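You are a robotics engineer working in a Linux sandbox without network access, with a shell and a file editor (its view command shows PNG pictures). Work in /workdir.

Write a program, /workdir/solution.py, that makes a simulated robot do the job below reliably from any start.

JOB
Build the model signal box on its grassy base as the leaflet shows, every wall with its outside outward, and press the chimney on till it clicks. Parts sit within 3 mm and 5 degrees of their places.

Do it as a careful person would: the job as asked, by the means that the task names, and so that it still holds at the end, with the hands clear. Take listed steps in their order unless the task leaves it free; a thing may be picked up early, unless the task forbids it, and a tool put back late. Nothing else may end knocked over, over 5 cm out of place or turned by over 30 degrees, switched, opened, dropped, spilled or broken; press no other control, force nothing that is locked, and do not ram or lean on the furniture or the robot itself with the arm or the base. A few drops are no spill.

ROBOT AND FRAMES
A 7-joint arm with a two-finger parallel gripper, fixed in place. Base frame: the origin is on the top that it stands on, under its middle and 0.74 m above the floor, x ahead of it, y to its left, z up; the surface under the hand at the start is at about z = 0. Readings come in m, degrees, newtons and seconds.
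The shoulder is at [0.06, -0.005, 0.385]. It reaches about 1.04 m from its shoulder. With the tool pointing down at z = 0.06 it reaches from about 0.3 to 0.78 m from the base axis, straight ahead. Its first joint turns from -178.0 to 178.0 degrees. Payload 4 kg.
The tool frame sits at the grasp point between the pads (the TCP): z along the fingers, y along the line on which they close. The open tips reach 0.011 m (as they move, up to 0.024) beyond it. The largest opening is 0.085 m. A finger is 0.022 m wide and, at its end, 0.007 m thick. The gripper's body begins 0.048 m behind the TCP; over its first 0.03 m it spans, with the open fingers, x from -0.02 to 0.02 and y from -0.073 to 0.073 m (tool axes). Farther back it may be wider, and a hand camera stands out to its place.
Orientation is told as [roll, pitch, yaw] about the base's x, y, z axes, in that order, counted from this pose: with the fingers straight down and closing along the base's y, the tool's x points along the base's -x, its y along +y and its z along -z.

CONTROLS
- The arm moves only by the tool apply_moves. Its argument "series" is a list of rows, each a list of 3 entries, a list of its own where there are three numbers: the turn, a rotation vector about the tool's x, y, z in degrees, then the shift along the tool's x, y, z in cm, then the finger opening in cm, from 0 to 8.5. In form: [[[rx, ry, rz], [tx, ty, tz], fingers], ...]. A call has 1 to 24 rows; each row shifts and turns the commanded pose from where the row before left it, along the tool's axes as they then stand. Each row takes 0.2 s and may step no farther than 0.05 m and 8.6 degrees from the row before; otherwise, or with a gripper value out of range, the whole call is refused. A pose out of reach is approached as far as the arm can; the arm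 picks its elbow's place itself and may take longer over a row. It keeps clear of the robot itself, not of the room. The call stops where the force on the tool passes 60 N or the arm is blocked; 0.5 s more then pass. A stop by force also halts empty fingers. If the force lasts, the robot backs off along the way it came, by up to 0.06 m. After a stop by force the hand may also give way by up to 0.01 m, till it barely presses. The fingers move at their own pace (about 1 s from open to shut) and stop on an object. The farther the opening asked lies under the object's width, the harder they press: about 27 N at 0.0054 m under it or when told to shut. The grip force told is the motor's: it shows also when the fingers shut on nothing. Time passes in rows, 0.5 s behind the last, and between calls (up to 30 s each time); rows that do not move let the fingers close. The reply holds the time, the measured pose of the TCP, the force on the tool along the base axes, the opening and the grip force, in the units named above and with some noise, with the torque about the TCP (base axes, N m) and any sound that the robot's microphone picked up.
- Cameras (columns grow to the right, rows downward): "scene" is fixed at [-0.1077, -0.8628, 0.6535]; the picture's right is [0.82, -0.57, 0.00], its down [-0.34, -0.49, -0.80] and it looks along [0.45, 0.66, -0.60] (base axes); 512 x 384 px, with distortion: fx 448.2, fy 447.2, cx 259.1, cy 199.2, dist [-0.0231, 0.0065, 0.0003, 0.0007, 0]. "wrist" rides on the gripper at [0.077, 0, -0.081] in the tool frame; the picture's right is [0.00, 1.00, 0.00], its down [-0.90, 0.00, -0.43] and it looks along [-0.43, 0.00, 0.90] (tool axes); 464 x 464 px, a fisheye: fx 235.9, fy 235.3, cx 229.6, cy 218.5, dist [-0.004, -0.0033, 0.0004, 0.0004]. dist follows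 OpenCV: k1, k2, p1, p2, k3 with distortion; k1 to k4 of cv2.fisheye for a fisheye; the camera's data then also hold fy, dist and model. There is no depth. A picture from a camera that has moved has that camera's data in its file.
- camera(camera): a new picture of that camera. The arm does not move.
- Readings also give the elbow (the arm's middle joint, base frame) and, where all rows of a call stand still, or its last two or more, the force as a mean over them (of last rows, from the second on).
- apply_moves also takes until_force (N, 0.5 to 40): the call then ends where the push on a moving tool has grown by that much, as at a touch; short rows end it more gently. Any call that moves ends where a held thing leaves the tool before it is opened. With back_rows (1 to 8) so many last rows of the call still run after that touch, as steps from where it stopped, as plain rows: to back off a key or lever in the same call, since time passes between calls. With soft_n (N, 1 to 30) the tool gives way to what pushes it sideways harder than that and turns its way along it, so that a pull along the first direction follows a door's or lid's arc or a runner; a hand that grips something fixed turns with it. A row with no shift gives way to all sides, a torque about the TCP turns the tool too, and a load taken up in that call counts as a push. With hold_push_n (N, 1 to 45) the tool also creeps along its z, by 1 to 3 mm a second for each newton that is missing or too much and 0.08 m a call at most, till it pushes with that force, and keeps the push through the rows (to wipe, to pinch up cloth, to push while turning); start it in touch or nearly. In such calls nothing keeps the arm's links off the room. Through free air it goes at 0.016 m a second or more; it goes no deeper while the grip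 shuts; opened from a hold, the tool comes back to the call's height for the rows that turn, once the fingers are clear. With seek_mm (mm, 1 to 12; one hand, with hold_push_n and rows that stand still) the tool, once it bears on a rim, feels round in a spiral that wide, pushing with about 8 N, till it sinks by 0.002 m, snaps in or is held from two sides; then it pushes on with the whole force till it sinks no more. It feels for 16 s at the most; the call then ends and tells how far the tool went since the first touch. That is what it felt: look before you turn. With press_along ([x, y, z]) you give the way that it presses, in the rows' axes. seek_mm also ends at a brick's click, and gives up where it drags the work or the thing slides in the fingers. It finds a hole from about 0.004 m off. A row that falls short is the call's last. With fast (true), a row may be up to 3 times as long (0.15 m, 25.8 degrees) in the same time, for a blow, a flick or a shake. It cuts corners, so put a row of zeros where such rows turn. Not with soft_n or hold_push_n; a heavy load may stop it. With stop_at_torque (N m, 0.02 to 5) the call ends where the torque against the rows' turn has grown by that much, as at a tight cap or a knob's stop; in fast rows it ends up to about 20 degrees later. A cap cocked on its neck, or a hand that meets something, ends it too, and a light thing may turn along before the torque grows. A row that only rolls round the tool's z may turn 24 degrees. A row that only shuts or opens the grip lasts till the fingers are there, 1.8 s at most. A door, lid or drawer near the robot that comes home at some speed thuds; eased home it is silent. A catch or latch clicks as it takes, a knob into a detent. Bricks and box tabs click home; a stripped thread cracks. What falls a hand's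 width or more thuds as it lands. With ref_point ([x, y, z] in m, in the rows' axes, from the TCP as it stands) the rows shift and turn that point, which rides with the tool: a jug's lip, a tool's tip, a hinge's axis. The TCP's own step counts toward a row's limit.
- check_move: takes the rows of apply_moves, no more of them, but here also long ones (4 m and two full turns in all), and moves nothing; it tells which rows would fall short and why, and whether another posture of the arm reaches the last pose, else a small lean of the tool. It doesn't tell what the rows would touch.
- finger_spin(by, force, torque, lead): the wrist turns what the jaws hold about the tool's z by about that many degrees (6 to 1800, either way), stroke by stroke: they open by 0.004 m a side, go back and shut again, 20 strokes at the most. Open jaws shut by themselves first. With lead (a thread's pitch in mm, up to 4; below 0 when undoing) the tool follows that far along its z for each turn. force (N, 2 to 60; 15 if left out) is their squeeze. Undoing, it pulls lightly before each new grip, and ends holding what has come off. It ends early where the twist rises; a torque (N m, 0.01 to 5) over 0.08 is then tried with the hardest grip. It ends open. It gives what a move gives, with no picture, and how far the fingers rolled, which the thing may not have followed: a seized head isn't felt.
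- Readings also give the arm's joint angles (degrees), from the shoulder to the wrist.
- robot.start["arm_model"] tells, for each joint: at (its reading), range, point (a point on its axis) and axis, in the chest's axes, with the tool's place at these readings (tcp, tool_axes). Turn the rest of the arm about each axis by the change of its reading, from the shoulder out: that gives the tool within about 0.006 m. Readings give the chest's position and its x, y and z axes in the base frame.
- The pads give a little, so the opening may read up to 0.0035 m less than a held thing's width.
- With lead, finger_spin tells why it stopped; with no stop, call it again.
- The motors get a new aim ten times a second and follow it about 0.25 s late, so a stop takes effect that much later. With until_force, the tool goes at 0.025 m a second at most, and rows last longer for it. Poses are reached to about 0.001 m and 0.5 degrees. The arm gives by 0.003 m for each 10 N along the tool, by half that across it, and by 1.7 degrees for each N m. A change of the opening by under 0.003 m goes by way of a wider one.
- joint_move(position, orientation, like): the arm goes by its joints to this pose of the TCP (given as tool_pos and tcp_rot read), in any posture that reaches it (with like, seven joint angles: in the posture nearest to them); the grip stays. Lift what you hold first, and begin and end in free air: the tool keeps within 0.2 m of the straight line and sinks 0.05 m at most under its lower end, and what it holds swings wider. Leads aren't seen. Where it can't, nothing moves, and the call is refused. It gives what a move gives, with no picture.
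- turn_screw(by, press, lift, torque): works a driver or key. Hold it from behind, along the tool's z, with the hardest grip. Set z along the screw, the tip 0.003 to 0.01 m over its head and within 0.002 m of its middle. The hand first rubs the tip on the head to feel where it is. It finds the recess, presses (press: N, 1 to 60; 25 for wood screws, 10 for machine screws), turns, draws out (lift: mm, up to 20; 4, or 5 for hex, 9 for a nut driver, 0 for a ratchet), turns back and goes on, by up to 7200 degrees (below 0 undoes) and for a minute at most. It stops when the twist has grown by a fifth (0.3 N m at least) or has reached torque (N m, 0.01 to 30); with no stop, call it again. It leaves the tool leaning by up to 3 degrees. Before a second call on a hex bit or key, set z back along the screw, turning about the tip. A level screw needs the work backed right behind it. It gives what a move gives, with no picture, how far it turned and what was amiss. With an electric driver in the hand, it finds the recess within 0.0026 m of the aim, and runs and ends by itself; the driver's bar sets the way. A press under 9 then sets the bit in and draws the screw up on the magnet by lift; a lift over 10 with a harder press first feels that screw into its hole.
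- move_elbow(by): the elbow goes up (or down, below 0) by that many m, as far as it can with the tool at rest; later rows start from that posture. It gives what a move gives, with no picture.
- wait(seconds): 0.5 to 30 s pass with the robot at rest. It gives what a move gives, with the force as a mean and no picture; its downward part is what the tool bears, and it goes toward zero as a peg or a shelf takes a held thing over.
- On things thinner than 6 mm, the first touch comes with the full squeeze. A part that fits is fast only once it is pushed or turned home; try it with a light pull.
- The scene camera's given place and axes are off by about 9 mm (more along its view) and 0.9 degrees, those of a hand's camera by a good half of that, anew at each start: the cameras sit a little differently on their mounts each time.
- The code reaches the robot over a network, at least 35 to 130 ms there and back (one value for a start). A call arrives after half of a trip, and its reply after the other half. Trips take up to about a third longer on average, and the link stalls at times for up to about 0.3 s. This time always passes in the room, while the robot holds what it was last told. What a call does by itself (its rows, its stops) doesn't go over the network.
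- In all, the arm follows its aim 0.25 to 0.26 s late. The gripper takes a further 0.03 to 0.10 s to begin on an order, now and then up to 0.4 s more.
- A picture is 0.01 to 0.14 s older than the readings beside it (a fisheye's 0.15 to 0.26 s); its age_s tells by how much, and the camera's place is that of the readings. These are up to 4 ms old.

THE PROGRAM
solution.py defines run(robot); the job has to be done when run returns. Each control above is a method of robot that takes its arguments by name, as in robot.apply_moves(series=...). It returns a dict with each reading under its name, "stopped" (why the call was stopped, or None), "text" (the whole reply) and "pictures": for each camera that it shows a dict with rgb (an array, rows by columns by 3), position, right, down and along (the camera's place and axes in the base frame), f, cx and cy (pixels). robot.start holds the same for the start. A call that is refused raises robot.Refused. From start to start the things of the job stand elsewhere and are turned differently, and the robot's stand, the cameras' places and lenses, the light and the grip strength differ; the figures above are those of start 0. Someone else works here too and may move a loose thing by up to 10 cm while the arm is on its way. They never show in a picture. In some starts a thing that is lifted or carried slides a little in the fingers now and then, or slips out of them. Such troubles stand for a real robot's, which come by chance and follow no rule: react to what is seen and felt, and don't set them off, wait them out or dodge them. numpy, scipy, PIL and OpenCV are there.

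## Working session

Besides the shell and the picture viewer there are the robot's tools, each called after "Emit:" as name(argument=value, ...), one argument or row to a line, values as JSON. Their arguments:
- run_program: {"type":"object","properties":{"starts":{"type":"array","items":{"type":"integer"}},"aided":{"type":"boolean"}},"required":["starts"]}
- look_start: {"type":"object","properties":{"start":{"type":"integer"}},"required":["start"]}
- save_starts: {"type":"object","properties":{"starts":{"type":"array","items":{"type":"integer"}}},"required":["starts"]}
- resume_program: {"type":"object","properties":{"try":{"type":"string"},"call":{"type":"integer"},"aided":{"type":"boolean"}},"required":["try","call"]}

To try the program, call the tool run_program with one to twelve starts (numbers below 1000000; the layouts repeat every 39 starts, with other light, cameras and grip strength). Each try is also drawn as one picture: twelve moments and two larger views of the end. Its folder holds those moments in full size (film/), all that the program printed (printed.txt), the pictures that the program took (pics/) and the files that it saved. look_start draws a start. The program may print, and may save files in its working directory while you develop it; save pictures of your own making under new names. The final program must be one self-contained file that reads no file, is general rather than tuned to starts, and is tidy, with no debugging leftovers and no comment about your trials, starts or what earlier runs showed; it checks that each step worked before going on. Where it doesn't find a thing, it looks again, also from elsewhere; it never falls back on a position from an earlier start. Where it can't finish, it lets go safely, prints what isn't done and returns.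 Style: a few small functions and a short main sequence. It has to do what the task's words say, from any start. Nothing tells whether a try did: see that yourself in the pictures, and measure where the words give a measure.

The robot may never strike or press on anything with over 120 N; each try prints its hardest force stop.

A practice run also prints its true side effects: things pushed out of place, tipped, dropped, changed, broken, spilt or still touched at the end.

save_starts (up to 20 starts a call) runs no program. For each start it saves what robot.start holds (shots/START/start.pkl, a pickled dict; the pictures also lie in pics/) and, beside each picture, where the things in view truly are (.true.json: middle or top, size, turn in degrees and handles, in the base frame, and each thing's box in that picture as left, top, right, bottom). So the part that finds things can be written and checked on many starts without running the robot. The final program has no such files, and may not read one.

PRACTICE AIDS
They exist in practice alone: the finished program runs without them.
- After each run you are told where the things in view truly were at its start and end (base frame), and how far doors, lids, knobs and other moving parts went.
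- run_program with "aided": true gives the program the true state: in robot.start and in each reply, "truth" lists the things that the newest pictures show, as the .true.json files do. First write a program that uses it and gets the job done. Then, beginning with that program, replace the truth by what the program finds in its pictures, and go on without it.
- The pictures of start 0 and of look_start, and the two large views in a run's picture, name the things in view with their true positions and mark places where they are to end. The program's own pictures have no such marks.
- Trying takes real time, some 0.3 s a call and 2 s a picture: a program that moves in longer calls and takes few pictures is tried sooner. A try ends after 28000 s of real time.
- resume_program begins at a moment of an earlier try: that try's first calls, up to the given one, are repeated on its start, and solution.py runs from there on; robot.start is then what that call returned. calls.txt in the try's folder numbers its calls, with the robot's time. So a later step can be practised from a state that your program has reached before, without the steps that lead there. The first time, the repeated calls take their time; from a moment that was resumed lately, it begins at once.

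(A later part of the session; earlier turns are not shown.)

Emit:
run_program(
  starts=[0,2,17,20,24,31],
  aided=true,
)

```text
start 0: the program ran to its end; ended at 3916 s after 2583 calls; force stops 0; side effects: none; picture: runs/023_start0/film.png
truly, at the start (base frame, m): grassy kit base middle [0.302, -0.117, 0.04], turned -86.0 degrees; windowed long brick wall middle [0.311, 0.236, 0.034], turned -90.0 degrees; plain long brick wall middle [0.363, 0.236, 0.034], turned -90.0 degrees; plain short brick wall middle [0.311, 0.1, 0.034], turned -90.0 degrees; brick door wall middle [0.363, 0.1, 0.034], turned -90.0 degrees; long glazed wall middle [0.207, 0.236, 0.031], turned -90.0 degrees; long boarded wall middle [0.259, 0.236, 0.031], turned -90.0 degrees; boarded door wall middle [0.207, 0.1, 0.031], turned -90.0 degrees; short glazed wall middle [0.259, 0.1, 0.031], turned -90.0 degrees; locking frame middle [0.367, -0.54, 0.019], turned -65.0 degrees; cabin floor middle [0.252, -0.37, 0.041], turned -90.0 degrees; lever frame middle [0.463, -0.545, 0.014], turned 89.0 degrees; round stove middle [0.281, -0.56, 0.018], turned -138.0 degrees; slate roof middle [0.393, -0.375, 0.03], turned -90.0 degrees; brick staircase middle [0.071, -0.441, 0.031], turned 43.0 degrees; brick chimney middle [0.084, -0.331, 0.018], turned 61.0 degrees
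truly, at the end (base frame, m): grassy kit base middle [0.302, -0.117, 0.04], turned -86.0 degrees; windowed long brick wall middle [0.323, 0.236, 0.066], turned 180.0 degrees; plain long brick wall middle [0.346, -0.151, 0.046], turned 94.0 degrees; plain short brick wall middle [0.3, -0.089, 0.046], turned 4.0 degrees; brick door wall middle [0.309, -0.218, 0.046], turned 4.0 degrees; long glazed wall middle [0.207, 0.236, 0.031], turned -90.0 degrees; long boarded wall middle [0.259, 0.236, 0.031], turned -90.0 degrees; boarded door wall middle [0.207, 0.1, 0.031], turned -90.0 degrees; short glazed wall middle [0.259, 0.1, 0.031], turned -90.0 degrees; locking frame middle [0.304, -0.153, 0.031], turned -86.0 degrees; cabin floor middle [0.252, -0.37, 0.041], turned -90.0 degrees; lever frame middle [0.463, -0.545, 0.014], turned 89.0 degrees; round stove middle [0.281, -0.56, 0.018], turned -138.0 degrees; slate roof middle [0.393, -0.375, 0.03], turned -90.0 degrees; brick staircase middle [0.308, -0.04, 0.049], turned -86.0 degrees; brick chimney middle [0.084, -0.331, 0.018], turned 61.0 degrees
plain short wall: it has slipped
plain short wall: it is not where it was
plain long wall: it has slipped
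brick door wall: it has slipped
windowed wall: it has slipped
windowed wall: it is nowhere to be seen
windowed wall: it is nowhere to be seen
windowed wall: it is nowhere to be seen
windowed wall: it is nowhere to be seen
windowed wall: it is nowhere to be seen
windowed wall: it is nowhere to be seen
windowed wall: it is nowhere to be seen
windowed wall: it is nowhere to be seen
windowed wall: it is nowhere to be seen
windowed wall: it is nowhere to be seen
windowed wall: it is nowhere to be seen
windowed wall: it is nowhere to be seen
windowed wall: it is nowhere to be seen
windowed wall: it is nowhere to be seen
Stopped: the windowed wall keeps failing
Not in place: windowed wall, floor, stove, lever frame, boarded door wall, long boarded wall, short glazed wall, long glazed wall, roof, chimney

start 2: the program ran to its end; ended at 866 s after 578 calls; force stops 0; side effects: none; picture: runs/023_start2/film.png
truly, at the start (base frame, m): grassy kit base middle [0.315, -0.112, 0.04], turned -92.0 degrees; windowed long brick wall middle [0.311, 0.236, 0.034], turned -90.0 degrees; plain long brick wall middle [0.363, 0.236, 0.034], turned -90.0 degrees; plain short brick wall middle [0.311, 0.1, 0.034], turned -90.0 degrees; brick door wall middle [0.363, 0.1, 0.034], turned -90.0 degrees; long glazed wall middle [0.207, 0.236, 0.031], turned -90.0 degrees; long boarded wall middle [0.259, 0.236, 0.031], turned -90.0 degrees; boarded door wall middle [0.207, 0.1, 0.031], turned -90.0 degrees; short glazed wall middle [0.259, 0.1, 0.031], turned -90.0 degrees; locking frame middle [0.076, -0.248, 0.013], turned -42.0 degrees; cabin floor middle [0.252, -0.37, 0.041], turned -90.0 degrees; lever frame middle [0.61, -0.418, 0.014], turned 104.0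 degrees; round stove middle [0.21, -0.519, 0.024], turned 58.0 degrees; slate roof middle [0.393, -0.375, 0.03], turned -90.0 degrees; brick staircase middle [0.078, -0.529, 0.031], turned -18.0 degrees; brick chimney middle [0.158, -0.3, 0.024], turned 16.0 degrees
truly, at the end (base frame, m): grassy kit base middle [0.315, -0.112, 0.04], turned -92.0 degrees; windowed long brick wall middle [0.311, 0.236, 0.034], turned -90.0 degrees; plain long brick wall middle [0.363, 0.236, 0.034], turned -90.0 degrees; plain short brick wall middle [0.217, -0.033, 0.012], turned 87.0 degrees; brick door wall middle [0.363, 0.1, 0.034], turned -90.0 degrees; long glazed wall middle [0.207, 0.236, 0.031], turned -90.0 degrees; long boarded wall middle [0.259, 0.236, 0.031], turned -90.0 degrees; boarded door wall middle [0.207, 0.1, 0.031], turned -90.0 degrees; short glazed wall middle [0.259, 0.1, 0.031], turned -90.0 degrees; locking frame middle [0.313, -0.147, 0.031], turned -92.0 degrees; cabin floor middle [0.252, -0.37, 0.041], turned -90.0 degrees; lever frame middle [0.61, -0.418, 0.014], turned 104.0 degrees; round stove middle [0.21, -0.519, 0.024], turned 58.0 degrees; slate roof middle [0.393, -0.375, 0.03], turned -90.0 degrees; brick staircase middle [0.33, -0.035, 0.049], turned -92.0 degrees; brick chimney middle [0.158, -0.3, 0.024], turned 16.0 degrees
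plain short wall: it has slipped
plain short wall: there is no way to take it
plain short wall: there is no way to take it
plain short wall: there is no way to take it
plain short wall: there is no way to take it
plain short wall: there is no way to take it
plain short wall: there is no way to take it
plain short wall: there is no way to take it
plain short wall: there is no way to take it
plain short wall: there is no way to take it
plain short wall: there is no way to take it
plain short wall: there is no way to take it
plain short wall: there is no way to take it
plain short wall: there is no way to take it
plain short wall: there is no way to take it
plain short wall: there is no way to take it
Stopped: the plain short wall keeps failing
Not in place: plain short wall, plain long wall, brick door wall, windowed wall, floor, stove, lever frame, boarded door wall, long boarded wall, short glazed wall, long glazed wall, roof, chimney

start 17: the program ran to its end; ended at 2355 s after 1694 calls; force stops 0; side effects: none; picture: runs/023_start17/film.png
truly, at the start (base frame, m): grassy kit base middle [0.295, 0.08, 0.04], turned -90.0 degrees; windowed long brick wall middle [0.311, 0.436, 0.034], turned -90.0 degrees; plain long brick wall middle [0.363, 0.436, 0.034], turned -90.0 degrees; plain short brick wall middle [0.311, 0.3, 0.034], turned -90.0 degrees; brick door wall middle [0.363, 0.3, 0.034], turned -90.0 degrees; long glazed wall middle [0.207, 0.436, 0.031], turned -90.0 degrees; long boarded wall middle [0.259, 0.436, 0.031], turned -90.0 degrees; boarded door wall middle [0.207, 0.3, 0.031], turned -90.0 degrees; short glazed wall middle [0.259, 0.3, 0.031], turned -90.0 degrees; locking frame middle [0.164, -0.227, 0.019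], turned 47.0 degrees; cabin floor middle [0.306, -0.175, 0.04], turned -34.0 degrees; lever frame middle [0.137, -0.097, 0.019], turned 30.0 degrees; round stove middle [0.423, -0.078, 0.018], turned -70.0 degrees; slate roof middle [0.534, -0.293, 0.024], turned 89.0 degrees; brick staircase middle [0.413, 0.006, 0.031], turned 85.0 degrees; brick chimney middle [0.359, -0.41, 0.018], turned -140.0 degrees
truly, at the end (base frame, m): grassy kit base middle [0.295, 0.08, 0.04], turned -90.0 degrees; windowed long brick wall middle [0.311, 0.436, 0.034], turned -90.0 degrees; plain long brick wall middle [0.337, 0.045, 0.046], turned 90.0 degrees; plain short brick wall middle [0.294, 0.109, 0.046], turned 0.0 degrees; brick door wall middle [0.4, 0.298, 0.007], turned -90.0 degrees; long glazed wall middle [0.207, 0.437, 0.031], turned -90.0 degrees; long boarded wall middle [0.259, 0.436, 0.031], turned -90.0 degrees; boarded door wall middle [0.207, 0.301, 0.031], turned -90.0 degrees; short glazed wall middle [0.259, 0.3, 0.031], turned -90.0 degrees; locking frame middle [0.295, 0.044, 0.031], turned -90.0 degrees; cabin floor middle [0.306, -0.175, 0.04], turned -34.0 degrees; round stove middle [0.423, -0.078, 0.018], turned -70.0 degrees; slate roof middle [0.534, -0.293, 0.024], turned 89.0 degrees; brick staircase middle [0.306, 0.157, 0.049], turned -90.0 degrees; slotted wall board middle [0.285, 0.38, 0.008], turned -90.0 degrees; signal box leaflet middle [0.57, 0.08, 0.133], turned -90.0 degrees
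plain short wall: it has slipped
plain short wall: there is no way to take it
plain short wall: it does not go in
plain short wall: it does not go in
plain long wall: it has slipped
plain long wall: there is no way to take it
plain long wall: it does not go in
plain long wall: it does not go in
plain long wall: the fingers met something
plain long wall: there is nothing under it
plain long wall: there is nothing under it
plain long wall: there is nothing under it
plain long wall: there is nothing under it
plain long wall: there is nothing under it
brick door wall: there is no way to take it
brick door wall: there is no way to take it
brick door wall: there is no way to take it
brick door wall: there is no way to take it
brick door wall: there is no way to take it
brick door wall: there is no way to take it
brick door wall: there is no way to take it
brick door wall: there is no way to take it
brick door wall: there is no way to take it
brick door wall: there is no way to take it
brick door wall: there is no way to take it
brick door wall: there is no way to take it
brick door wall: there is no way to take it
brick door wall: there is no way to take it
brick door wall: there is no way to take it
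brick door wall: there is no way to take it
Stopped: the brick door wall keeps failing
Not in place: brick door wall, windowed wall, floor, stove, lever frame, boarded door wall, long boarded wall, short glazed wall, long glazed wall, roof, chimney

start 20: the program ran to its end; ended at 1611 s after 1029 calls; force stops 0; side effects: none; picture: runs/023_start20/film.png
truly, at the start (base frame, m): grassy kit base middle [0.287, -0.067, 0.04], turned -79.0 degrees; windowed long brick wall middle [0.261, 0.286, 0.034], turned -90.0 degrees; plain long brick wall middle [0.313, 0.286, 0.034], turned -90.0 degrees; plain short brick wall middle [0.261, 0.15, 0.034], turned -90.0 degrees; brick door wall middle [0.313, 0.15, 0.034], turned -90.0 degrees; long glazed wall middle [0.157, 0.286, 0.031], turned -90.0 degrees; long boarded wall middle [0.209, 0.286, 0.031], turned -90.0 degrees; boarded door wall middle [0.157, 0.15, 0.031], turned -90.0 degrees; short glazed wall middle [0.209, 0.15, 0.031], turned -90.0 degrees; locking frame middle [0.049, -0.442, 0.013], turned 25.0 degrees; cabin floor middle [0.014, -0.309, 0.028], turned 102.0 degrees; lever frame middle [0.368, -0.34, 0.02], turned -133.0 degrees; round stove middle [0.283, -0.559, 0.018], turned 96.0 degrees; slate roof middle [0.408, -0.457, 0.03], turned -6.0 degrees; brick staircase middle [0.187, -0.325, 0.037], turned -141.0 degrees; brick chimney middle [0.117, -0.336, 0.024], turned -153.0 degrees
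truly, at the end (base frame, m): grassy kit base middle [0.287, -0.067, 0.04], turned -79.0 degrees; windowed long brick wall middle [0.512, 0.185, 0.016], turned -41.0 degrees; plain long brick wall middle [0.334, -0.094, 0.046], turned 101.0 degrees; plain short brick wall middle [0.282, -0.039, 0.046], turned -169.0 degrees; brick door wall middle [0.306, -0.167, 0.046], turned 11.0 degrees; long glazed wall middle [0.377, 0.3, 0.03], turned -134.0 degrees; long boarded wall middle [0.414, 0.264, 0.03], turned -134.0 degrees; boarded door wall middle [0.283, 0.203, 0.03], turned -134.0 degrees; short glazed wall middle [0.32, 0.167, 0.03], turned -134.0 degrees; locking frame middle [0.293, -0.102, 0.031], turned 101.0 degrees; cabin floor middle [0.014, -0.309, 0.028], turned 102.0 degrees; lever frame middle [0.368, -0.34, 0.02], turned -133.0 degrees; round stove middle [0.283, -0.559, 0.018], turned 96.0 degrees; slate roof middle [0.408, -0.457, 0.03], turned -6.0 degrees; brick staircase middle [0.284, 0.01, 0.049], turned -79.0 degrees; brick chimney middle [0.117, -0.336, 0.024], turned -153.0 degrees
plain short wall: it has slipped
plain long wall: it has slipped
brick door wall: it has slipped
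windowed wall: it has slipped
windowed wall: there is no clear way
windowed wall: there is no clear way
windowed wall: there is no clear way
windowed wall: there is no clear way
windowed wall: there is no clear way
CRASH ValueError('matmul: Input operand 1 does not have enough dimensions (has 0, gufunc core with signature (n?,k),(k,m?)->(n?,m?) requires 1)')

start 24: the program ran to its end; ended at 2601 s after 1744 calls; force stops 1, the hardest at 60 N; side effects: none; picture: runs/023_start24/film.png
truly, at the start (base frame, m): grassy kit base middle [0.329, -0.119, 0.04], turned 85.0 degrees; windowed long brick wall middle [0.311, 0.236, 0.034], turned -90.0 degrees; plain long brick wall middle [0.363, 0.236, 0.034], turned -90.0 degrees; plain short brick wall middle [0.311, 0.1, 0.034], turned -90.0 degrees; brick door wall middle [0.363, 0.1, 0.034], turned -90.0 degrees; long glazed wall middle [0.207, 0.236, 0.031], turned -90.0 degrees; long boarded wall middle [0.259, 0.236, 0.031], turned -90.0 degrees; boarded door wall middle [0.207, 0.1, 0.031], turned -90.0 degrees; short glazed wall middle [0.259, 0.1, 0.031], turned -90.0 degrees; locking frame middle [0.123, -0.452, 0.017], turned -170.0 degrees; cabin floor middle [0.252, -0.37, 0.041], turned -90.0 degrees; lever frame middle [0.474, -0.621, 0.014], turned 85.0 degrees; round stove middle [0.474, -0.516, 0.008], turned 90.0 degrees; slate roof middle [0.381, -0.391, 0.03], turned 87.0 degrees; brick staircase middle [0.024, -0.567, 0.031], turned 29.0 degrees; brick chimney middle [0.59, -0.431, 0.018], turned -19.0 degrees
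truly, at the end (base frame, m): grassy kit base middle [0.328, -0.119, 0.04], turned 85.0 degrees; plain long brick wall middle [0.29, -0.079, 0.046], turned -95.0 degrees; plain short brick wall middle [0.325, -0.148, 0.046], turned -5.0 degrees; long glazed wall middle [0.374, -0.087, 0.105], turned 85.0 degrees; long boarded wall middle [0.29, -0.08, 0.105], turned -95.0 degrees; boarded door wall middle [0.326, -0.148, 0.105], turned -5.0 degrees; short glazed wall middle [0.338, -0.019, 0.105], turned 175.0 degrees; cabin floor middle [0.332, -0.083, 0.102], turned 85.0 degrees; lever frame middle [0.351, -0.093, 0.094], turned 85.0 degrees; round stove middle [0.317, -0.044, 0.098], turned -157.0 degrees; slate roof middle [0.381, -0.391, 0.03], turned 87.0 degrees; brick staircase middle [0.31, -0.194, 0.049], turned 85.0 degrees; brick chimney middle [0.59, -0.431, 0.018], turned -19.0 degrees; signal box leaflet middle [0.57, -0.12, 0.133], turned -90.0 degrees; slotted wall board middle [0.286, 0.177, 0.008], turned -90.0 degrees; fittings board middle [0.3, -0.415, 0.007], turned -90.0 degrees
stove: it is not where it was
plain short wall: it has slipped
plain long wall: it has slipped
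brick door wall: it has slipped
windowed wall: it has slipped
lever frame: it has slipped
boarded door wall: it has slipped
boarded door wall: it does not go in
boarded door wall: it does not go in
long boarded wall: it has slipped
short glazed wall: it has slipped
long glazed wall: it has slipped
Stopped: enough
Not in place: roof, chimney

start 31: the program ran to its end; ended at 4979 s after 3026 calls; force stops 0; side effects: none; picture: runs/023_start31/film.png
truly, at the start (base frame, m): grassy kit base middle [0.296, 0.091, 0.04], turned 19.0 degrees; windowed long brick wall middle [0.311, 0.436, 0.034], turned -90.0 degrees; plain long brick wall middle [0.363, 0.436, 0.034], turned -90.0 degrees; plain short brick wall middle [0.311, 0.3, 0.034], turned -90.0 degrees; brick door wall middle [0.363, 0.3, 0.034], turned -90.0 degrees; long boarded wall middle [0.259, 0.436, 0.031], turned -90.0 degrees; boarded door wall middle [0.207, 0.3, 0.031], turned -90.0 degrees; short glazed wall middle [0.259, 0.3, 0.031], turned -90.0 degrees; locking frame middle [0.264, -0.372, 0.009], turned -16.0 degrees; cabin floor middle [0.252, -0.17, 0.041], turned -90.0 degrees; lever frame middle [0.469, -0.321, 0.018], turned 24.0 degrees; round stove middle [0.497, -0.195, 0.018], turned -29.0 degrees; slate roof middle [0.393, -0.175, 0.03], turned -90.0 degrees; brick staircase middle [0.139, -0.27, 0.037], turned 2.0 degrees; brick chimney middle [0.151, -0.219, 0.024], turned 89.0 degrees; signal box leaflet middle [0.57, 0.08, 0.133], turned -90.0 degrees
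truly, at the end (base frame, m): grassy kit base middle [0.296, 0.091, 0.04], turned 19.0 degrees; windowed long brick wall middle [0.311, 0.436, 0.034], turned -90.0 degrees; plain long brick wall middle [0.317, 0.142, 0.046], turned -161.0 degrees; plain short brick wall middle [0.269, 0.082, 0.046], turned -71.0 degrees; brick door wall middle [0.467, 0.048, 0.019], turned -90.0 degrees; long glazed wall middle [0.207, 0.436, 0.031], turned -90.0 degrees; long boarded wall middle [0.259, 0.436, 0.031], turned -90.0 degrees; boarded door wall middle [0.207, 0.3, 0.031], turned -90.0 degrees; short glazed wall middle [0.259, 0.3, 0.031], turned -90.0 degrees; locking frame middle [0.33, 0.102, 0.031], turned -161.0 degrees; cabin floor middle [0.252, -0.17, 0.041], turned -90.0 degrees; lever frame middle [0.469, -0.321, 0.018], turned 24.0 degrees; round stove middle [0.497, -0.195, 0.018], turned -29.0 degrees; slate roof middle [0.393, -0.175, 0.03], turned -90.0 degrees; brick staircase middle [0.22, 0.076, 0.049], turned 19.0 degrees; brick chimney middle [0.151, -0.219, 0.024], turned 89.0 degrees
plain short wall: it has slipped
plain long wall: it has slipped
brick door wall: it has slipped
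brick door wall: it is nowhere to be seen
brick door wall: it is nowhere to be seen
brick door wall: it is nowhere to be seen
brick door wall: it is nowhere to be seen
brick door wall: it is nowhere to be seen
brick door wall: the arm was stopped on its way
brick door wall: it is nowhere to be seen
brick door wall: it is nowhere to be seen
brick door wall: it is nowhere to be seen
brick door wall: it is nowhere to be seen
brick door wall: it is nowhere to be seen
brick door wall: it is nowhere to be seen
brick door wall: it is nowhere to be seen
brick door wall: it is nowhere to be seen
brick door wall: it is nowhere to be seen
Stopped: the brick door wall keeps failing
Not in place: brick door wall, windowed wall, floor, stove, lever frame, boarded door wall, long boarded wall, short glazed wall, long glazed wall, roof, chimney
```

```bash
cd /workdir && wc -l src/*.py && ls runs | tail -20
```

```text
  132 src/10_geom.py
  132 src/20_models.py
   56 src/30_view.py
  120 src/32_colour.py
   70 src/35_edges.py
  155 src/37_find.py
  193 src/50_arm.py
  186 src/60_plan.py
  374 src/70_work.py
 1418 total
016_start26
016_start27
016_start29
016_start31
016_start33
016_start37
016_start6
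016_start7
017_start31
018_start31
019_start31
020_start31
021_start31
022_start0
023_start0
023_start17
023_start2
023_start20
023_start24
023_start31
```

```bash
cd /workdir && cat src/10_geom.py src/20_models.py src/30_view.py
```

```text
import collections
import contextlib
import functools
import itertools

import cv2
import numpy as np
from numpy.linalg import inv, norm
from scipy.optimize import linprog
from scipy.spatial.transform import Rotation


# ---------------------------------------------------------------- poses and solids

def pose(at=(0, 0, 0), **turns):
    """A 4x4 pose at a place, turned about its own axes in the order given."""
    T = np.eye(4)
    T[:3, 3] = at
    for axis, angle in turns.items():
        T[:3, :3] = T[:3, :3] @ cv2.Rodrigues(np.radians(angle) * np.eye(3)['xyz'.index(axis)])[0]
    return T


def twist(v):
    """Poses from rows of (shift, rotation vector in degrees)."""
    v = np.asarray(v, float)
    T = np.zeros(v.shape[:-1] + (4, 4))
    T[..., :3, :3] = Rotation.from_rotvec(v[..., 3:], degrees=True).as_matrix()
    T[..., :3, 3] = v[..., :3]
    T[..., 3, 3] = 1
    return T


def untwist(T):
    return np.append(T[:3, 3], Rotation.from_matrix(T[:3, :3]).as_rotvec(degrees=True))


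def apart(A, B):
    """Distance and angle between two poses."""
    v = untwist(inv(A) @ B)
    return norm(v[:3]), norm(v[3:])


def moved(T, points):
    return points @ np.swapaxes(T[..., :3, :3], -1, -2) + T[..., None, :3, 3]


def unit(v):
    return v / (norm(v, axis=-1, keepdims=True) + 1e-12)


def box(size, z, colour, at=(0, 0), top=None):
    """A solid is two rings of corners and a colour."""
    signs = np.array([(-.5, -.5), (.5, -.5), (.5, .5), (-.5, .5)])
    return [np.c_[signs * s + at, np.full(4, h)] for s, h in zip((size, top or size), z)] + [colour]


def drum(width, z, colour, at=(0, 0), sides=16):
    a = np.arange(sides) * 2 * np.pi / sides
    return [np.c_[np.c_[np.cos(a), np.sin(a)] * width / 2 + at, np.full(sides, h)] for h in z] + [colour]


def slab(outline, x, colour):
    """An outline in y and z, drawn out along x."""
    return [np.c_[np.full(len(outline), v), outline] for v in x] + [colour]


class Shape:
    """A union of convex solids, with points along its edges and over its faces."""

    def __init__(self, solids, step=3.0):
        planes, self.first, colours, edges, skin = [], [], [], [], []
        for low, high, colour in solids:
            n, k = len(low), len(planes)
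            faces = [np.array([low[i], low[(i + 1) % n], high[(i + 1) % n], high[i]]) for i in range(n)] + [low, high]
            for corners in faces:
                middle = corners.mean(0)
                areas = np.cross(corners - middle, np.roll(corners, -1, 0) - middle) / 2
                normal = unit(areas.sum(0))
                normal *= np.sign(normal @ (middle - np.r_[low, high].mean(0)))
                skin += [(p, len(planes), a) for p, a in spread(corners, norm(areas, axis=1), step)]
                planes.append(np.r_[normal, -normal @ middle])
            for i in range(n):
                j = (i + 1) % n
                for a, b, f, g in ((low[i], low[j], i, n), (high[i], high[j], i, n + 1), (low[j], high[j], i, j)):
                    count = max(1, round(norm(b - a) / min(step, 2.5)))
                    edges += [(a + (b - a) * (t + .5) / count, unit(b - a), k + f, k + g) for t in range(count)]
            self.first.append(k)
            colours += [COLOUR_NAMES.index(colour)] * len(faces)
        self.planes, self.colours = np.array(planes), np.array(colours)
        self.owner = np.searchsorted(self.first, np.arange(len(planes)), 'right') - 1
        self.corners = np.vstack([ring for solid in solids for ring in solid[:2]])
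        self.bounds = np.array(list(itertools.product(*zip(self.corners.min(0), self.corners.max(0)))))
        self.middle = self.bounds.mean(0)
        self.radius = norm(self.corners - self.middle, axis=1).max()
        edges = [np.array(column) for column in zip(*edges)]
        self.edges = [column[self.distance(edges[0]) > -0.05] for column in edges]
        points, face, area = (np.array(column) for column in zip(*skin))
        outer = self.distance(points + 0.05 * self.planes[face, :3]) > 0
        self.points, self.face, self.area = points[outer], face[outer], area[outer]

    def centre(self):
        """The centre of mass."""
        cells = np.array(list(itertools.product((np.arange(25) + .5) / 25, repeat=3)))
        points = self.bounds[0] + cells * np.ptp(self.bounds, axis=0)
        return points[self.distance(points) < 0].mean(0)

    def distance(self, points):
        """Distance of points from the surface, at least; negative inside."""
        height = points @ self.planes[:, :3].T + self.planes[:, 3]
        return np.maximum.reduceat(height, self.first, axis=1).min(1)

    def cast(self, eye, rays):
        """For each ray the distance to the first face that it meets (or infinity) and that face."""
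        slope = (rays @ self.planes[:, :3].T + 1e-9).astype(np.float32)
        t = -(self.planes[:, :3] @ eye + self.planes[:, 3]).astype(np.float32) / slope
        front = np.where(slope < 0, t, -np.inf)
        enter = np.maximum.reduceat(front, self.first, axis=1)
        leave = np.minimum.reduceat(np.where(slope > 0, t, np.inf), self.first, axis=1)
        depth = np.where((enter < leave) & (enter > 0), enter, np.inf)
        return depth.min(1), np.where(self.owner == depth.argmin(1)[:, None], front, -np.inf).argmax(1)


def spread(corners, areas, step):
    """Evenly spread points on a convex face, each with the area that it stands for."""
    middle = corners.mean(0)
    for a, b, area in zip(corners, np.roll(corners, -1, 0), areas):
        count = int(np.ceil(area / step ** 2))
        for i in range(count):
            out, along = np.sqrt((i + .5) / count), (.5 + i * .618034) % 1
            yield middle + out * (a + along * (b - a) - middle), area / count


# ---------------------------------------------------------------- the kit and the robot

# A tone is (brightness, red - green, blue - green), in logs and against the table top. Each colour has its mean tone,
# the way in which that changes with the light, and its further spread in brightness and in hue.
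COLOURS = {
    'table': (.05, 0, 0, .16, 0, .01, .10, .012),
    'board': (0, .13, -.19, .22, -.01, .03, .12, .022),
    'rail': (-.6, .26, -.36, .43, -.03, .08, .15, .025),
    'grass': (-.59, -.16, -.55, .2, 0, .03, .15, .035),
    'stone': (-.16, .03, .025, .2, -.01, .01, .12, .015),
    'plaster': (-.18, .12, -.12, .2, -.02, .02, .12, .022),
    'brick': (-.92, .56, -.26, .25, -.11, .06, .28, .06),
    'wood': (-.55, .31, -.34, .23, -.04, .10, .18, .025),
    'green': (-1.15, -.27, -.37, .26, -.04, .04, .2, .07),
    'desk': (-1.4, .37, -.33, .36, -.07, .10, .22, .035),
    'black': (-1.3, .06, -.05, .28, -.02, .05, .16, .025),
    'blue': (-.92, -.03, .17, .28, -.03, .06, .18, .03),
    'steel': (-.36, .02, .05, .25, -.03, .06, .2, .025),
    'slate': (-.63, 0, .06, .18, 0, .01, .12, .016),
    'cream': (-.25, .11, -.20, .12, -.03, .06, .24, .025),
    'glass': (-.4, .05, -.09, .3, -.01, .02, .2, .035),
    'pot': (-.65, .45, -.3, .16, -.13, .12, .26, .03),
    'red': (-.8, .5, -.08, .3, -.23, .04, .26, .06),
    'yellow': (-.6, .17, -.5, .13, -.05, .20, .3, .03),
    'paper': (.16, .05, -.03, .24, 0, .02, .12, .02),
    'hand': (-1.23, .06, -.06, .48, -.01, .03, .15, .04),
}
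COLOUR_NAMES = list(COLOURS)
BLACK, PAPER, HAND = map(COLOUR_NAMES.index, ('black', 'paper', 'hand'))


def posts(z, colour):
    """The four slotted corner posts of a storey."""
    pieces = [((10.3, 10.3), (66.85, 43.85)), ((3.7, 3.8), (59.85, 47.1)),
              ((3.8, 3.7), (70.1, 36.85)), ((3.8, 3.8), (59.9, 36.9))]
    return [box(size, z, colour, np.multiply(at, corner)) for size, at in pieces for corner in CORNERS]


def rim(size, z, colour, at):
    (x, y), (length, width) = at, size
    return ([box((length + 4, 2), z, colour, (x, y + s * (width + 2) / 2)) for s in (-1, 1)]
            + [box((2, width), z, colour, (x + s * (length + 2) / 2, y)) for s in (-1, 1)])


def steps():
    ends = [-35 + 5.83 * i for i in range(10)] + [35]
    return [box((b - a, 22), z, colour, ((a + b) / 2, 0)) for i, (a, b) in enumerate(zip(ends, ends[1:]), 1)
            for z, colour in (((0, 6.2 * i - .8), 'brick'), ((6.2 * i - .8, 6.2 * i), 'stone'))]


def wall(long, brick):
    """A wall whose outside faces -y."""
    length = 122 if long else 76
    if not brick:
        return [box((length, 5), (0, 50), 'cream')]
    return [box((length, 4.9), (.1, 55.9), 'brick'), box((length - 8, .2), (.1, 55.9), 'plaster', (0, 2.4)),
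            box((length - .2, 4.8), (0, 56), 'plaster')]


def patch(width, z, colour, x=0, through=False):
    """A door, window or band on a wall's outside."""
    return box((width, 5.2 if through else .2), z, colour, (x, 0 if through else -2.5))


CORNERS = list(itertools.product((-1, 1), repeat=2))
RACK_SLOTS = {'plain short wall': (68, 26), 'plain long wall': (-68, 78), 'brick door wall': (68, 78),
              'windowed wall': (-68, 26), 'boarded door wall': (68, -78), 'long boarded wall': (-68, -26),
              'short glazed wall': (68, -26), 'long glazed wall': (-68, -78)}
RACK = [box((270, 210), (0, 6), 'board', (-12, 0))] + [box((98 if x < 0 else 60, 3), (6, 15), 'rail', (x, y + s * 4.7))
                                                       for x, y in RACK_SLOTS.values() for s in (-1, 1)]
PATCHES = {'brick door wall': [patch(16.4, (2, 43.3), 'green')],
           'windowed wall': [patch(21, (19.5, 42), 'glass', x) for x in (-34, 0, 34)],
           'boarded door wall': [patch(68, (16.5, 19), 'green'), patch(16.4, (2, 43.7), 'green', -12.8)],
           'long boarded wall': [patch(115, (16.5, 19), 'green')],
           'short glazed wall': [patch(68, (16.5, 19), 'green'), patch(64, (19, 45), 'glass', through=True)],
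           'long glazed wall': [patch(115, (16.5, 19), 'green'), patch(110, (19, 45), 'glass', through=True)]}
SHAPES = {name: Shape(wall(x < 0, y > 0) + PATCHES.get(name, [])) for name, (x, y) in RACK_SLOTS.items()}
SHAPES.update({
    'base': Shape([box((259, 149), (0, 17.8), 'grass', (-35.7, 0)), box((154, 108), (17.8, 18), 'stone'),
                   box((23.8, 68.5), (17.8, 18), 'plaster', (-150.9, -38.8)), *posts((18, 74), 'brick'),
                   *rim((71.6, 19.6), (18, 20.5), 'stone', (0, 0)), *rim((71.6, 23.6), (18, 20.5), 'plaster', (-113, 11.2)),
                   *[drum(4, (74, 78.5), 'stone', (67 * a, 44 * b), 6) for a, b in CORNERS]], 5),
    'floor': Shape([box((146, 100), (0, 6), 'wood'), box((36, 14), (6, 27), 'desk', (-6, 13)),
                    box((16, 9), (27, 27.3), 'paper', (-6, 13)), *posts((6, 56), 'green'),
                    *rim((61.6, 15.6), (6, 8.5), 'black', (-8, -20)), drum(4, (6, 11), 'black', (38, 18), 6)], 4),
    'roof': Shape([box((146, 100), (0, 8.8), 'slate'), box((162, 116), (8.8, 9), 'slate'),
                   box((162, 116), (9, 30), 'slate', top=(56, 12)), box((40, 13.5), (27, 47), 'cream'),
                   box((41.8, 14.5), (47, 48), 'stone'), box((16, 16), (12, 25), 'stone', (42, 32)),
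                   drum(5, (25, 31), 'stone', (42, 32), 6)], 4),
    'staircase': Shape(steps()),
    'locking frame': Shape([box((70, 17.8), (0, 26), 'blue')]
                           + [box((2, 18.2), (2, 26.2), 'steel', (10.8 * (i - 2.5), 0)) for i in range(6)], 2.5),
    'lever frame': Shape([box((60, 13.8), (0, 14.2), 'black')]
                         + [drum(2.6, (14.2, 27), colour, (10 * (i - 2.5), 0), 6)
                            for i, colour in enumerate('red red black blue black yellow'.split())], 2),
    'stove': Shape([drum(14.8, (0, 22), 'black'), drum(16, (22, 24), 'black'), drum(3.7, (24, 36), 'black', sides=8)], 2),
    'chimney': Shape([box((14, 14), (0, 26), 'brick'), box((16, 16), (26, 28), 'stone'), drum(7, (28, 35), 'pot')], 2),
    'rack': Shape(RACK, 8),
    'full rack': Shape(RACK + [(low + (x, y, 6), high + (x, y, 6), colour) for x, y in RACK_SLOTS.values()
                               for low, high, colour in wall(x < 0, y > 0)], 8),
    'board': Shape([box((260, 310), (0, 6), 'board'), *[box((8, 90), (6, 13), 'rail', (x, -48)) for x in (-90, 0)]], 10),
    'leaflet': Shape([slab([(-96, 0), (96, 0), (96, 3), (-94, 3)], (-210, 210), 'paper'),
                      slab([(-96, 0), (-90, 0), (48, 262), (42, 265)], (-210, 210), 'paper')], 15),
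    'room': Shape([box((40, 1600), (0, 999), 'paper', (20, -760)), box((1600, 40), (0, 999), 'paper', (-800, 20))], 90),
    'stand': Shape([box((226, 370), (70, 100), 'hand', (10, 33)), drum(240, (0, 70), 'hand'),
                    drum(110, (100, 450), 'hand', (60, 0))], 40),
})
SHOULDER = np.array([60., 0, 385])
WRIST = 309.5
HAND_BODY = Shape([drum(90, (-WRIST - 45, -80), 'hand', sides=10), box((42, 96), (-165, -135), 'hand', (60, 0)),
                   box((48, 44), (-130, -80), 'hand', (88, 0))], 10)


def tip(opening):
    """How far the fingertips reach beyond the tool point."""
    return np.sqrt(57.5 ** 2 - (opening / 2 - 5.5) ** 2) - 33


@functools.cache
def hand(opening):
    """The fingers and the palm, in the tool frame."""
    y, z = opening / 2, tip(opening)
    swing = np.arcsin(37 / 57.5) - np.arcsin((y - 5.5) / 57.5) - .12
    knee = np.array([30.6 + 31.7 * np.cos(swing), -83.5 + 31.7 * np.sin(swing)])
    links = [([(y, z), (y + 7, z), (y + 8, z - 37), (y, z - 37)], 11),
             ([(y + 4, z - 30), (y + 13, z - 27), (y + 32, z - 48), (y + 26, z - 58), (y + 2, z - 47)], 14),
             ([(y + 2, z - 41), (y + 13, z - 42), (20, -82), (7, -75)], 19.5),
             ([(y + 19, z - 47), (y + 32, z - 48), knee + (8, -5), (30, -90)], 14)]
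    fingers = [slab(np.multiply(outline, (side, 1)), (-x, x), 'hand') for outline, x in links for side in (-1, 1)]
    return Shape(fingers + [box((62, 84), (-80, -49), 'hand', top=(40, 56))], 4)


# ---------------------------------------------------------------- pictures

class View:
    """A picture of the hand camera. Its place is the tool's place times the mount, which all views share."""
    mount = np.eye(4)

    def __init__(self, picture, tool, opening, load=()):
        self.rgb, self.tool = picture['rgb'], tool
        self.carried = [(hand(opening), tool), *((shape, tool @ T) for shape, T in load)]
        self.focal = np.array([picture['f'], picture['fy']])
        self.centre = np.array([picture['cx'], picture['cy']])
        self.bend = np.r_[picture['dist'][::-1], 1]

    @property
    def camera(self):
        return self.tool @ View.mount

    def lens(self, points):
        """Pixels of points that are given in the camera's frame."""
        off = np.hypot(points[..., 0], points[..., 1]) + 1e-6
        angle = np.arctan2(off, points[..., 2])
        return points[..., :2] * (angle * np.polyval(self.bend, angle ** 2) / off)[..., None] * self.focal + self.centre

    def project(self, points):
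        return self.lens(moved(inv(self.camera), points))

    def rays(self, pixels):
        """Directions, in the base frame, in which these pixels look."""
        flat = (pixels - self.centre) / self.focal
        angle = bent = norm(flat, axis=-1, keepdims=True) + 1e-9
        for _ in range(3):
            angle = bent / np.polyval(self.bend, angle ** 2)
        return np.concatenate([flat / bent * np.sin(angle), np.cos(angle)], -1) @ self.camera[:3, :3].T

    def shows(self, pixels):
        """Which pixels lie in the picture and in its lit circle."""
        size = np.array(self.rgb.shape[1::-1])
        return ((pixels > 2) & (pixels < size - 3)).all(-1) & (norm(pixels - self.centre, axis=-1) < 1.02 * self.focal[0])

    def trace(self, pixels, things):
        """Depth, colour and face normal of what these pixels should show of the things, the hand and the table."""
        eye, rays = self.camera[:3, 3], self.rays(pixels)
        depth = eye[2] / np.maximum(-rays[:, 2], 1e-3)
        colour, normal = np.zeros(len(rays), int), np.tile([0., 0, 1], (len(rays), 1))
        for shape, T in [*things, *self.carried]:
            offset = moved(T, shape.middle[None])[0] - eye
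            near = np.flatnonzero((rays @ offset > np.sqrt(max(offset @ offset - shape.radius ** 2, 0)))
                                  | (norm(offset) < shape.radius))
            if len(near):
                d, face = shape.cast(moved(inv(T), eye[None])[0], rays[near] @ T[:3, :3])
                hit = d < depth[near]
                near, face = near[hit], face[hit]
                depth[near], colour[near], normal[near] = d[hit], shape.colours[face], shape.planes[face, :3] @ T[:3, :3].T
        return depth, colour, normal
```

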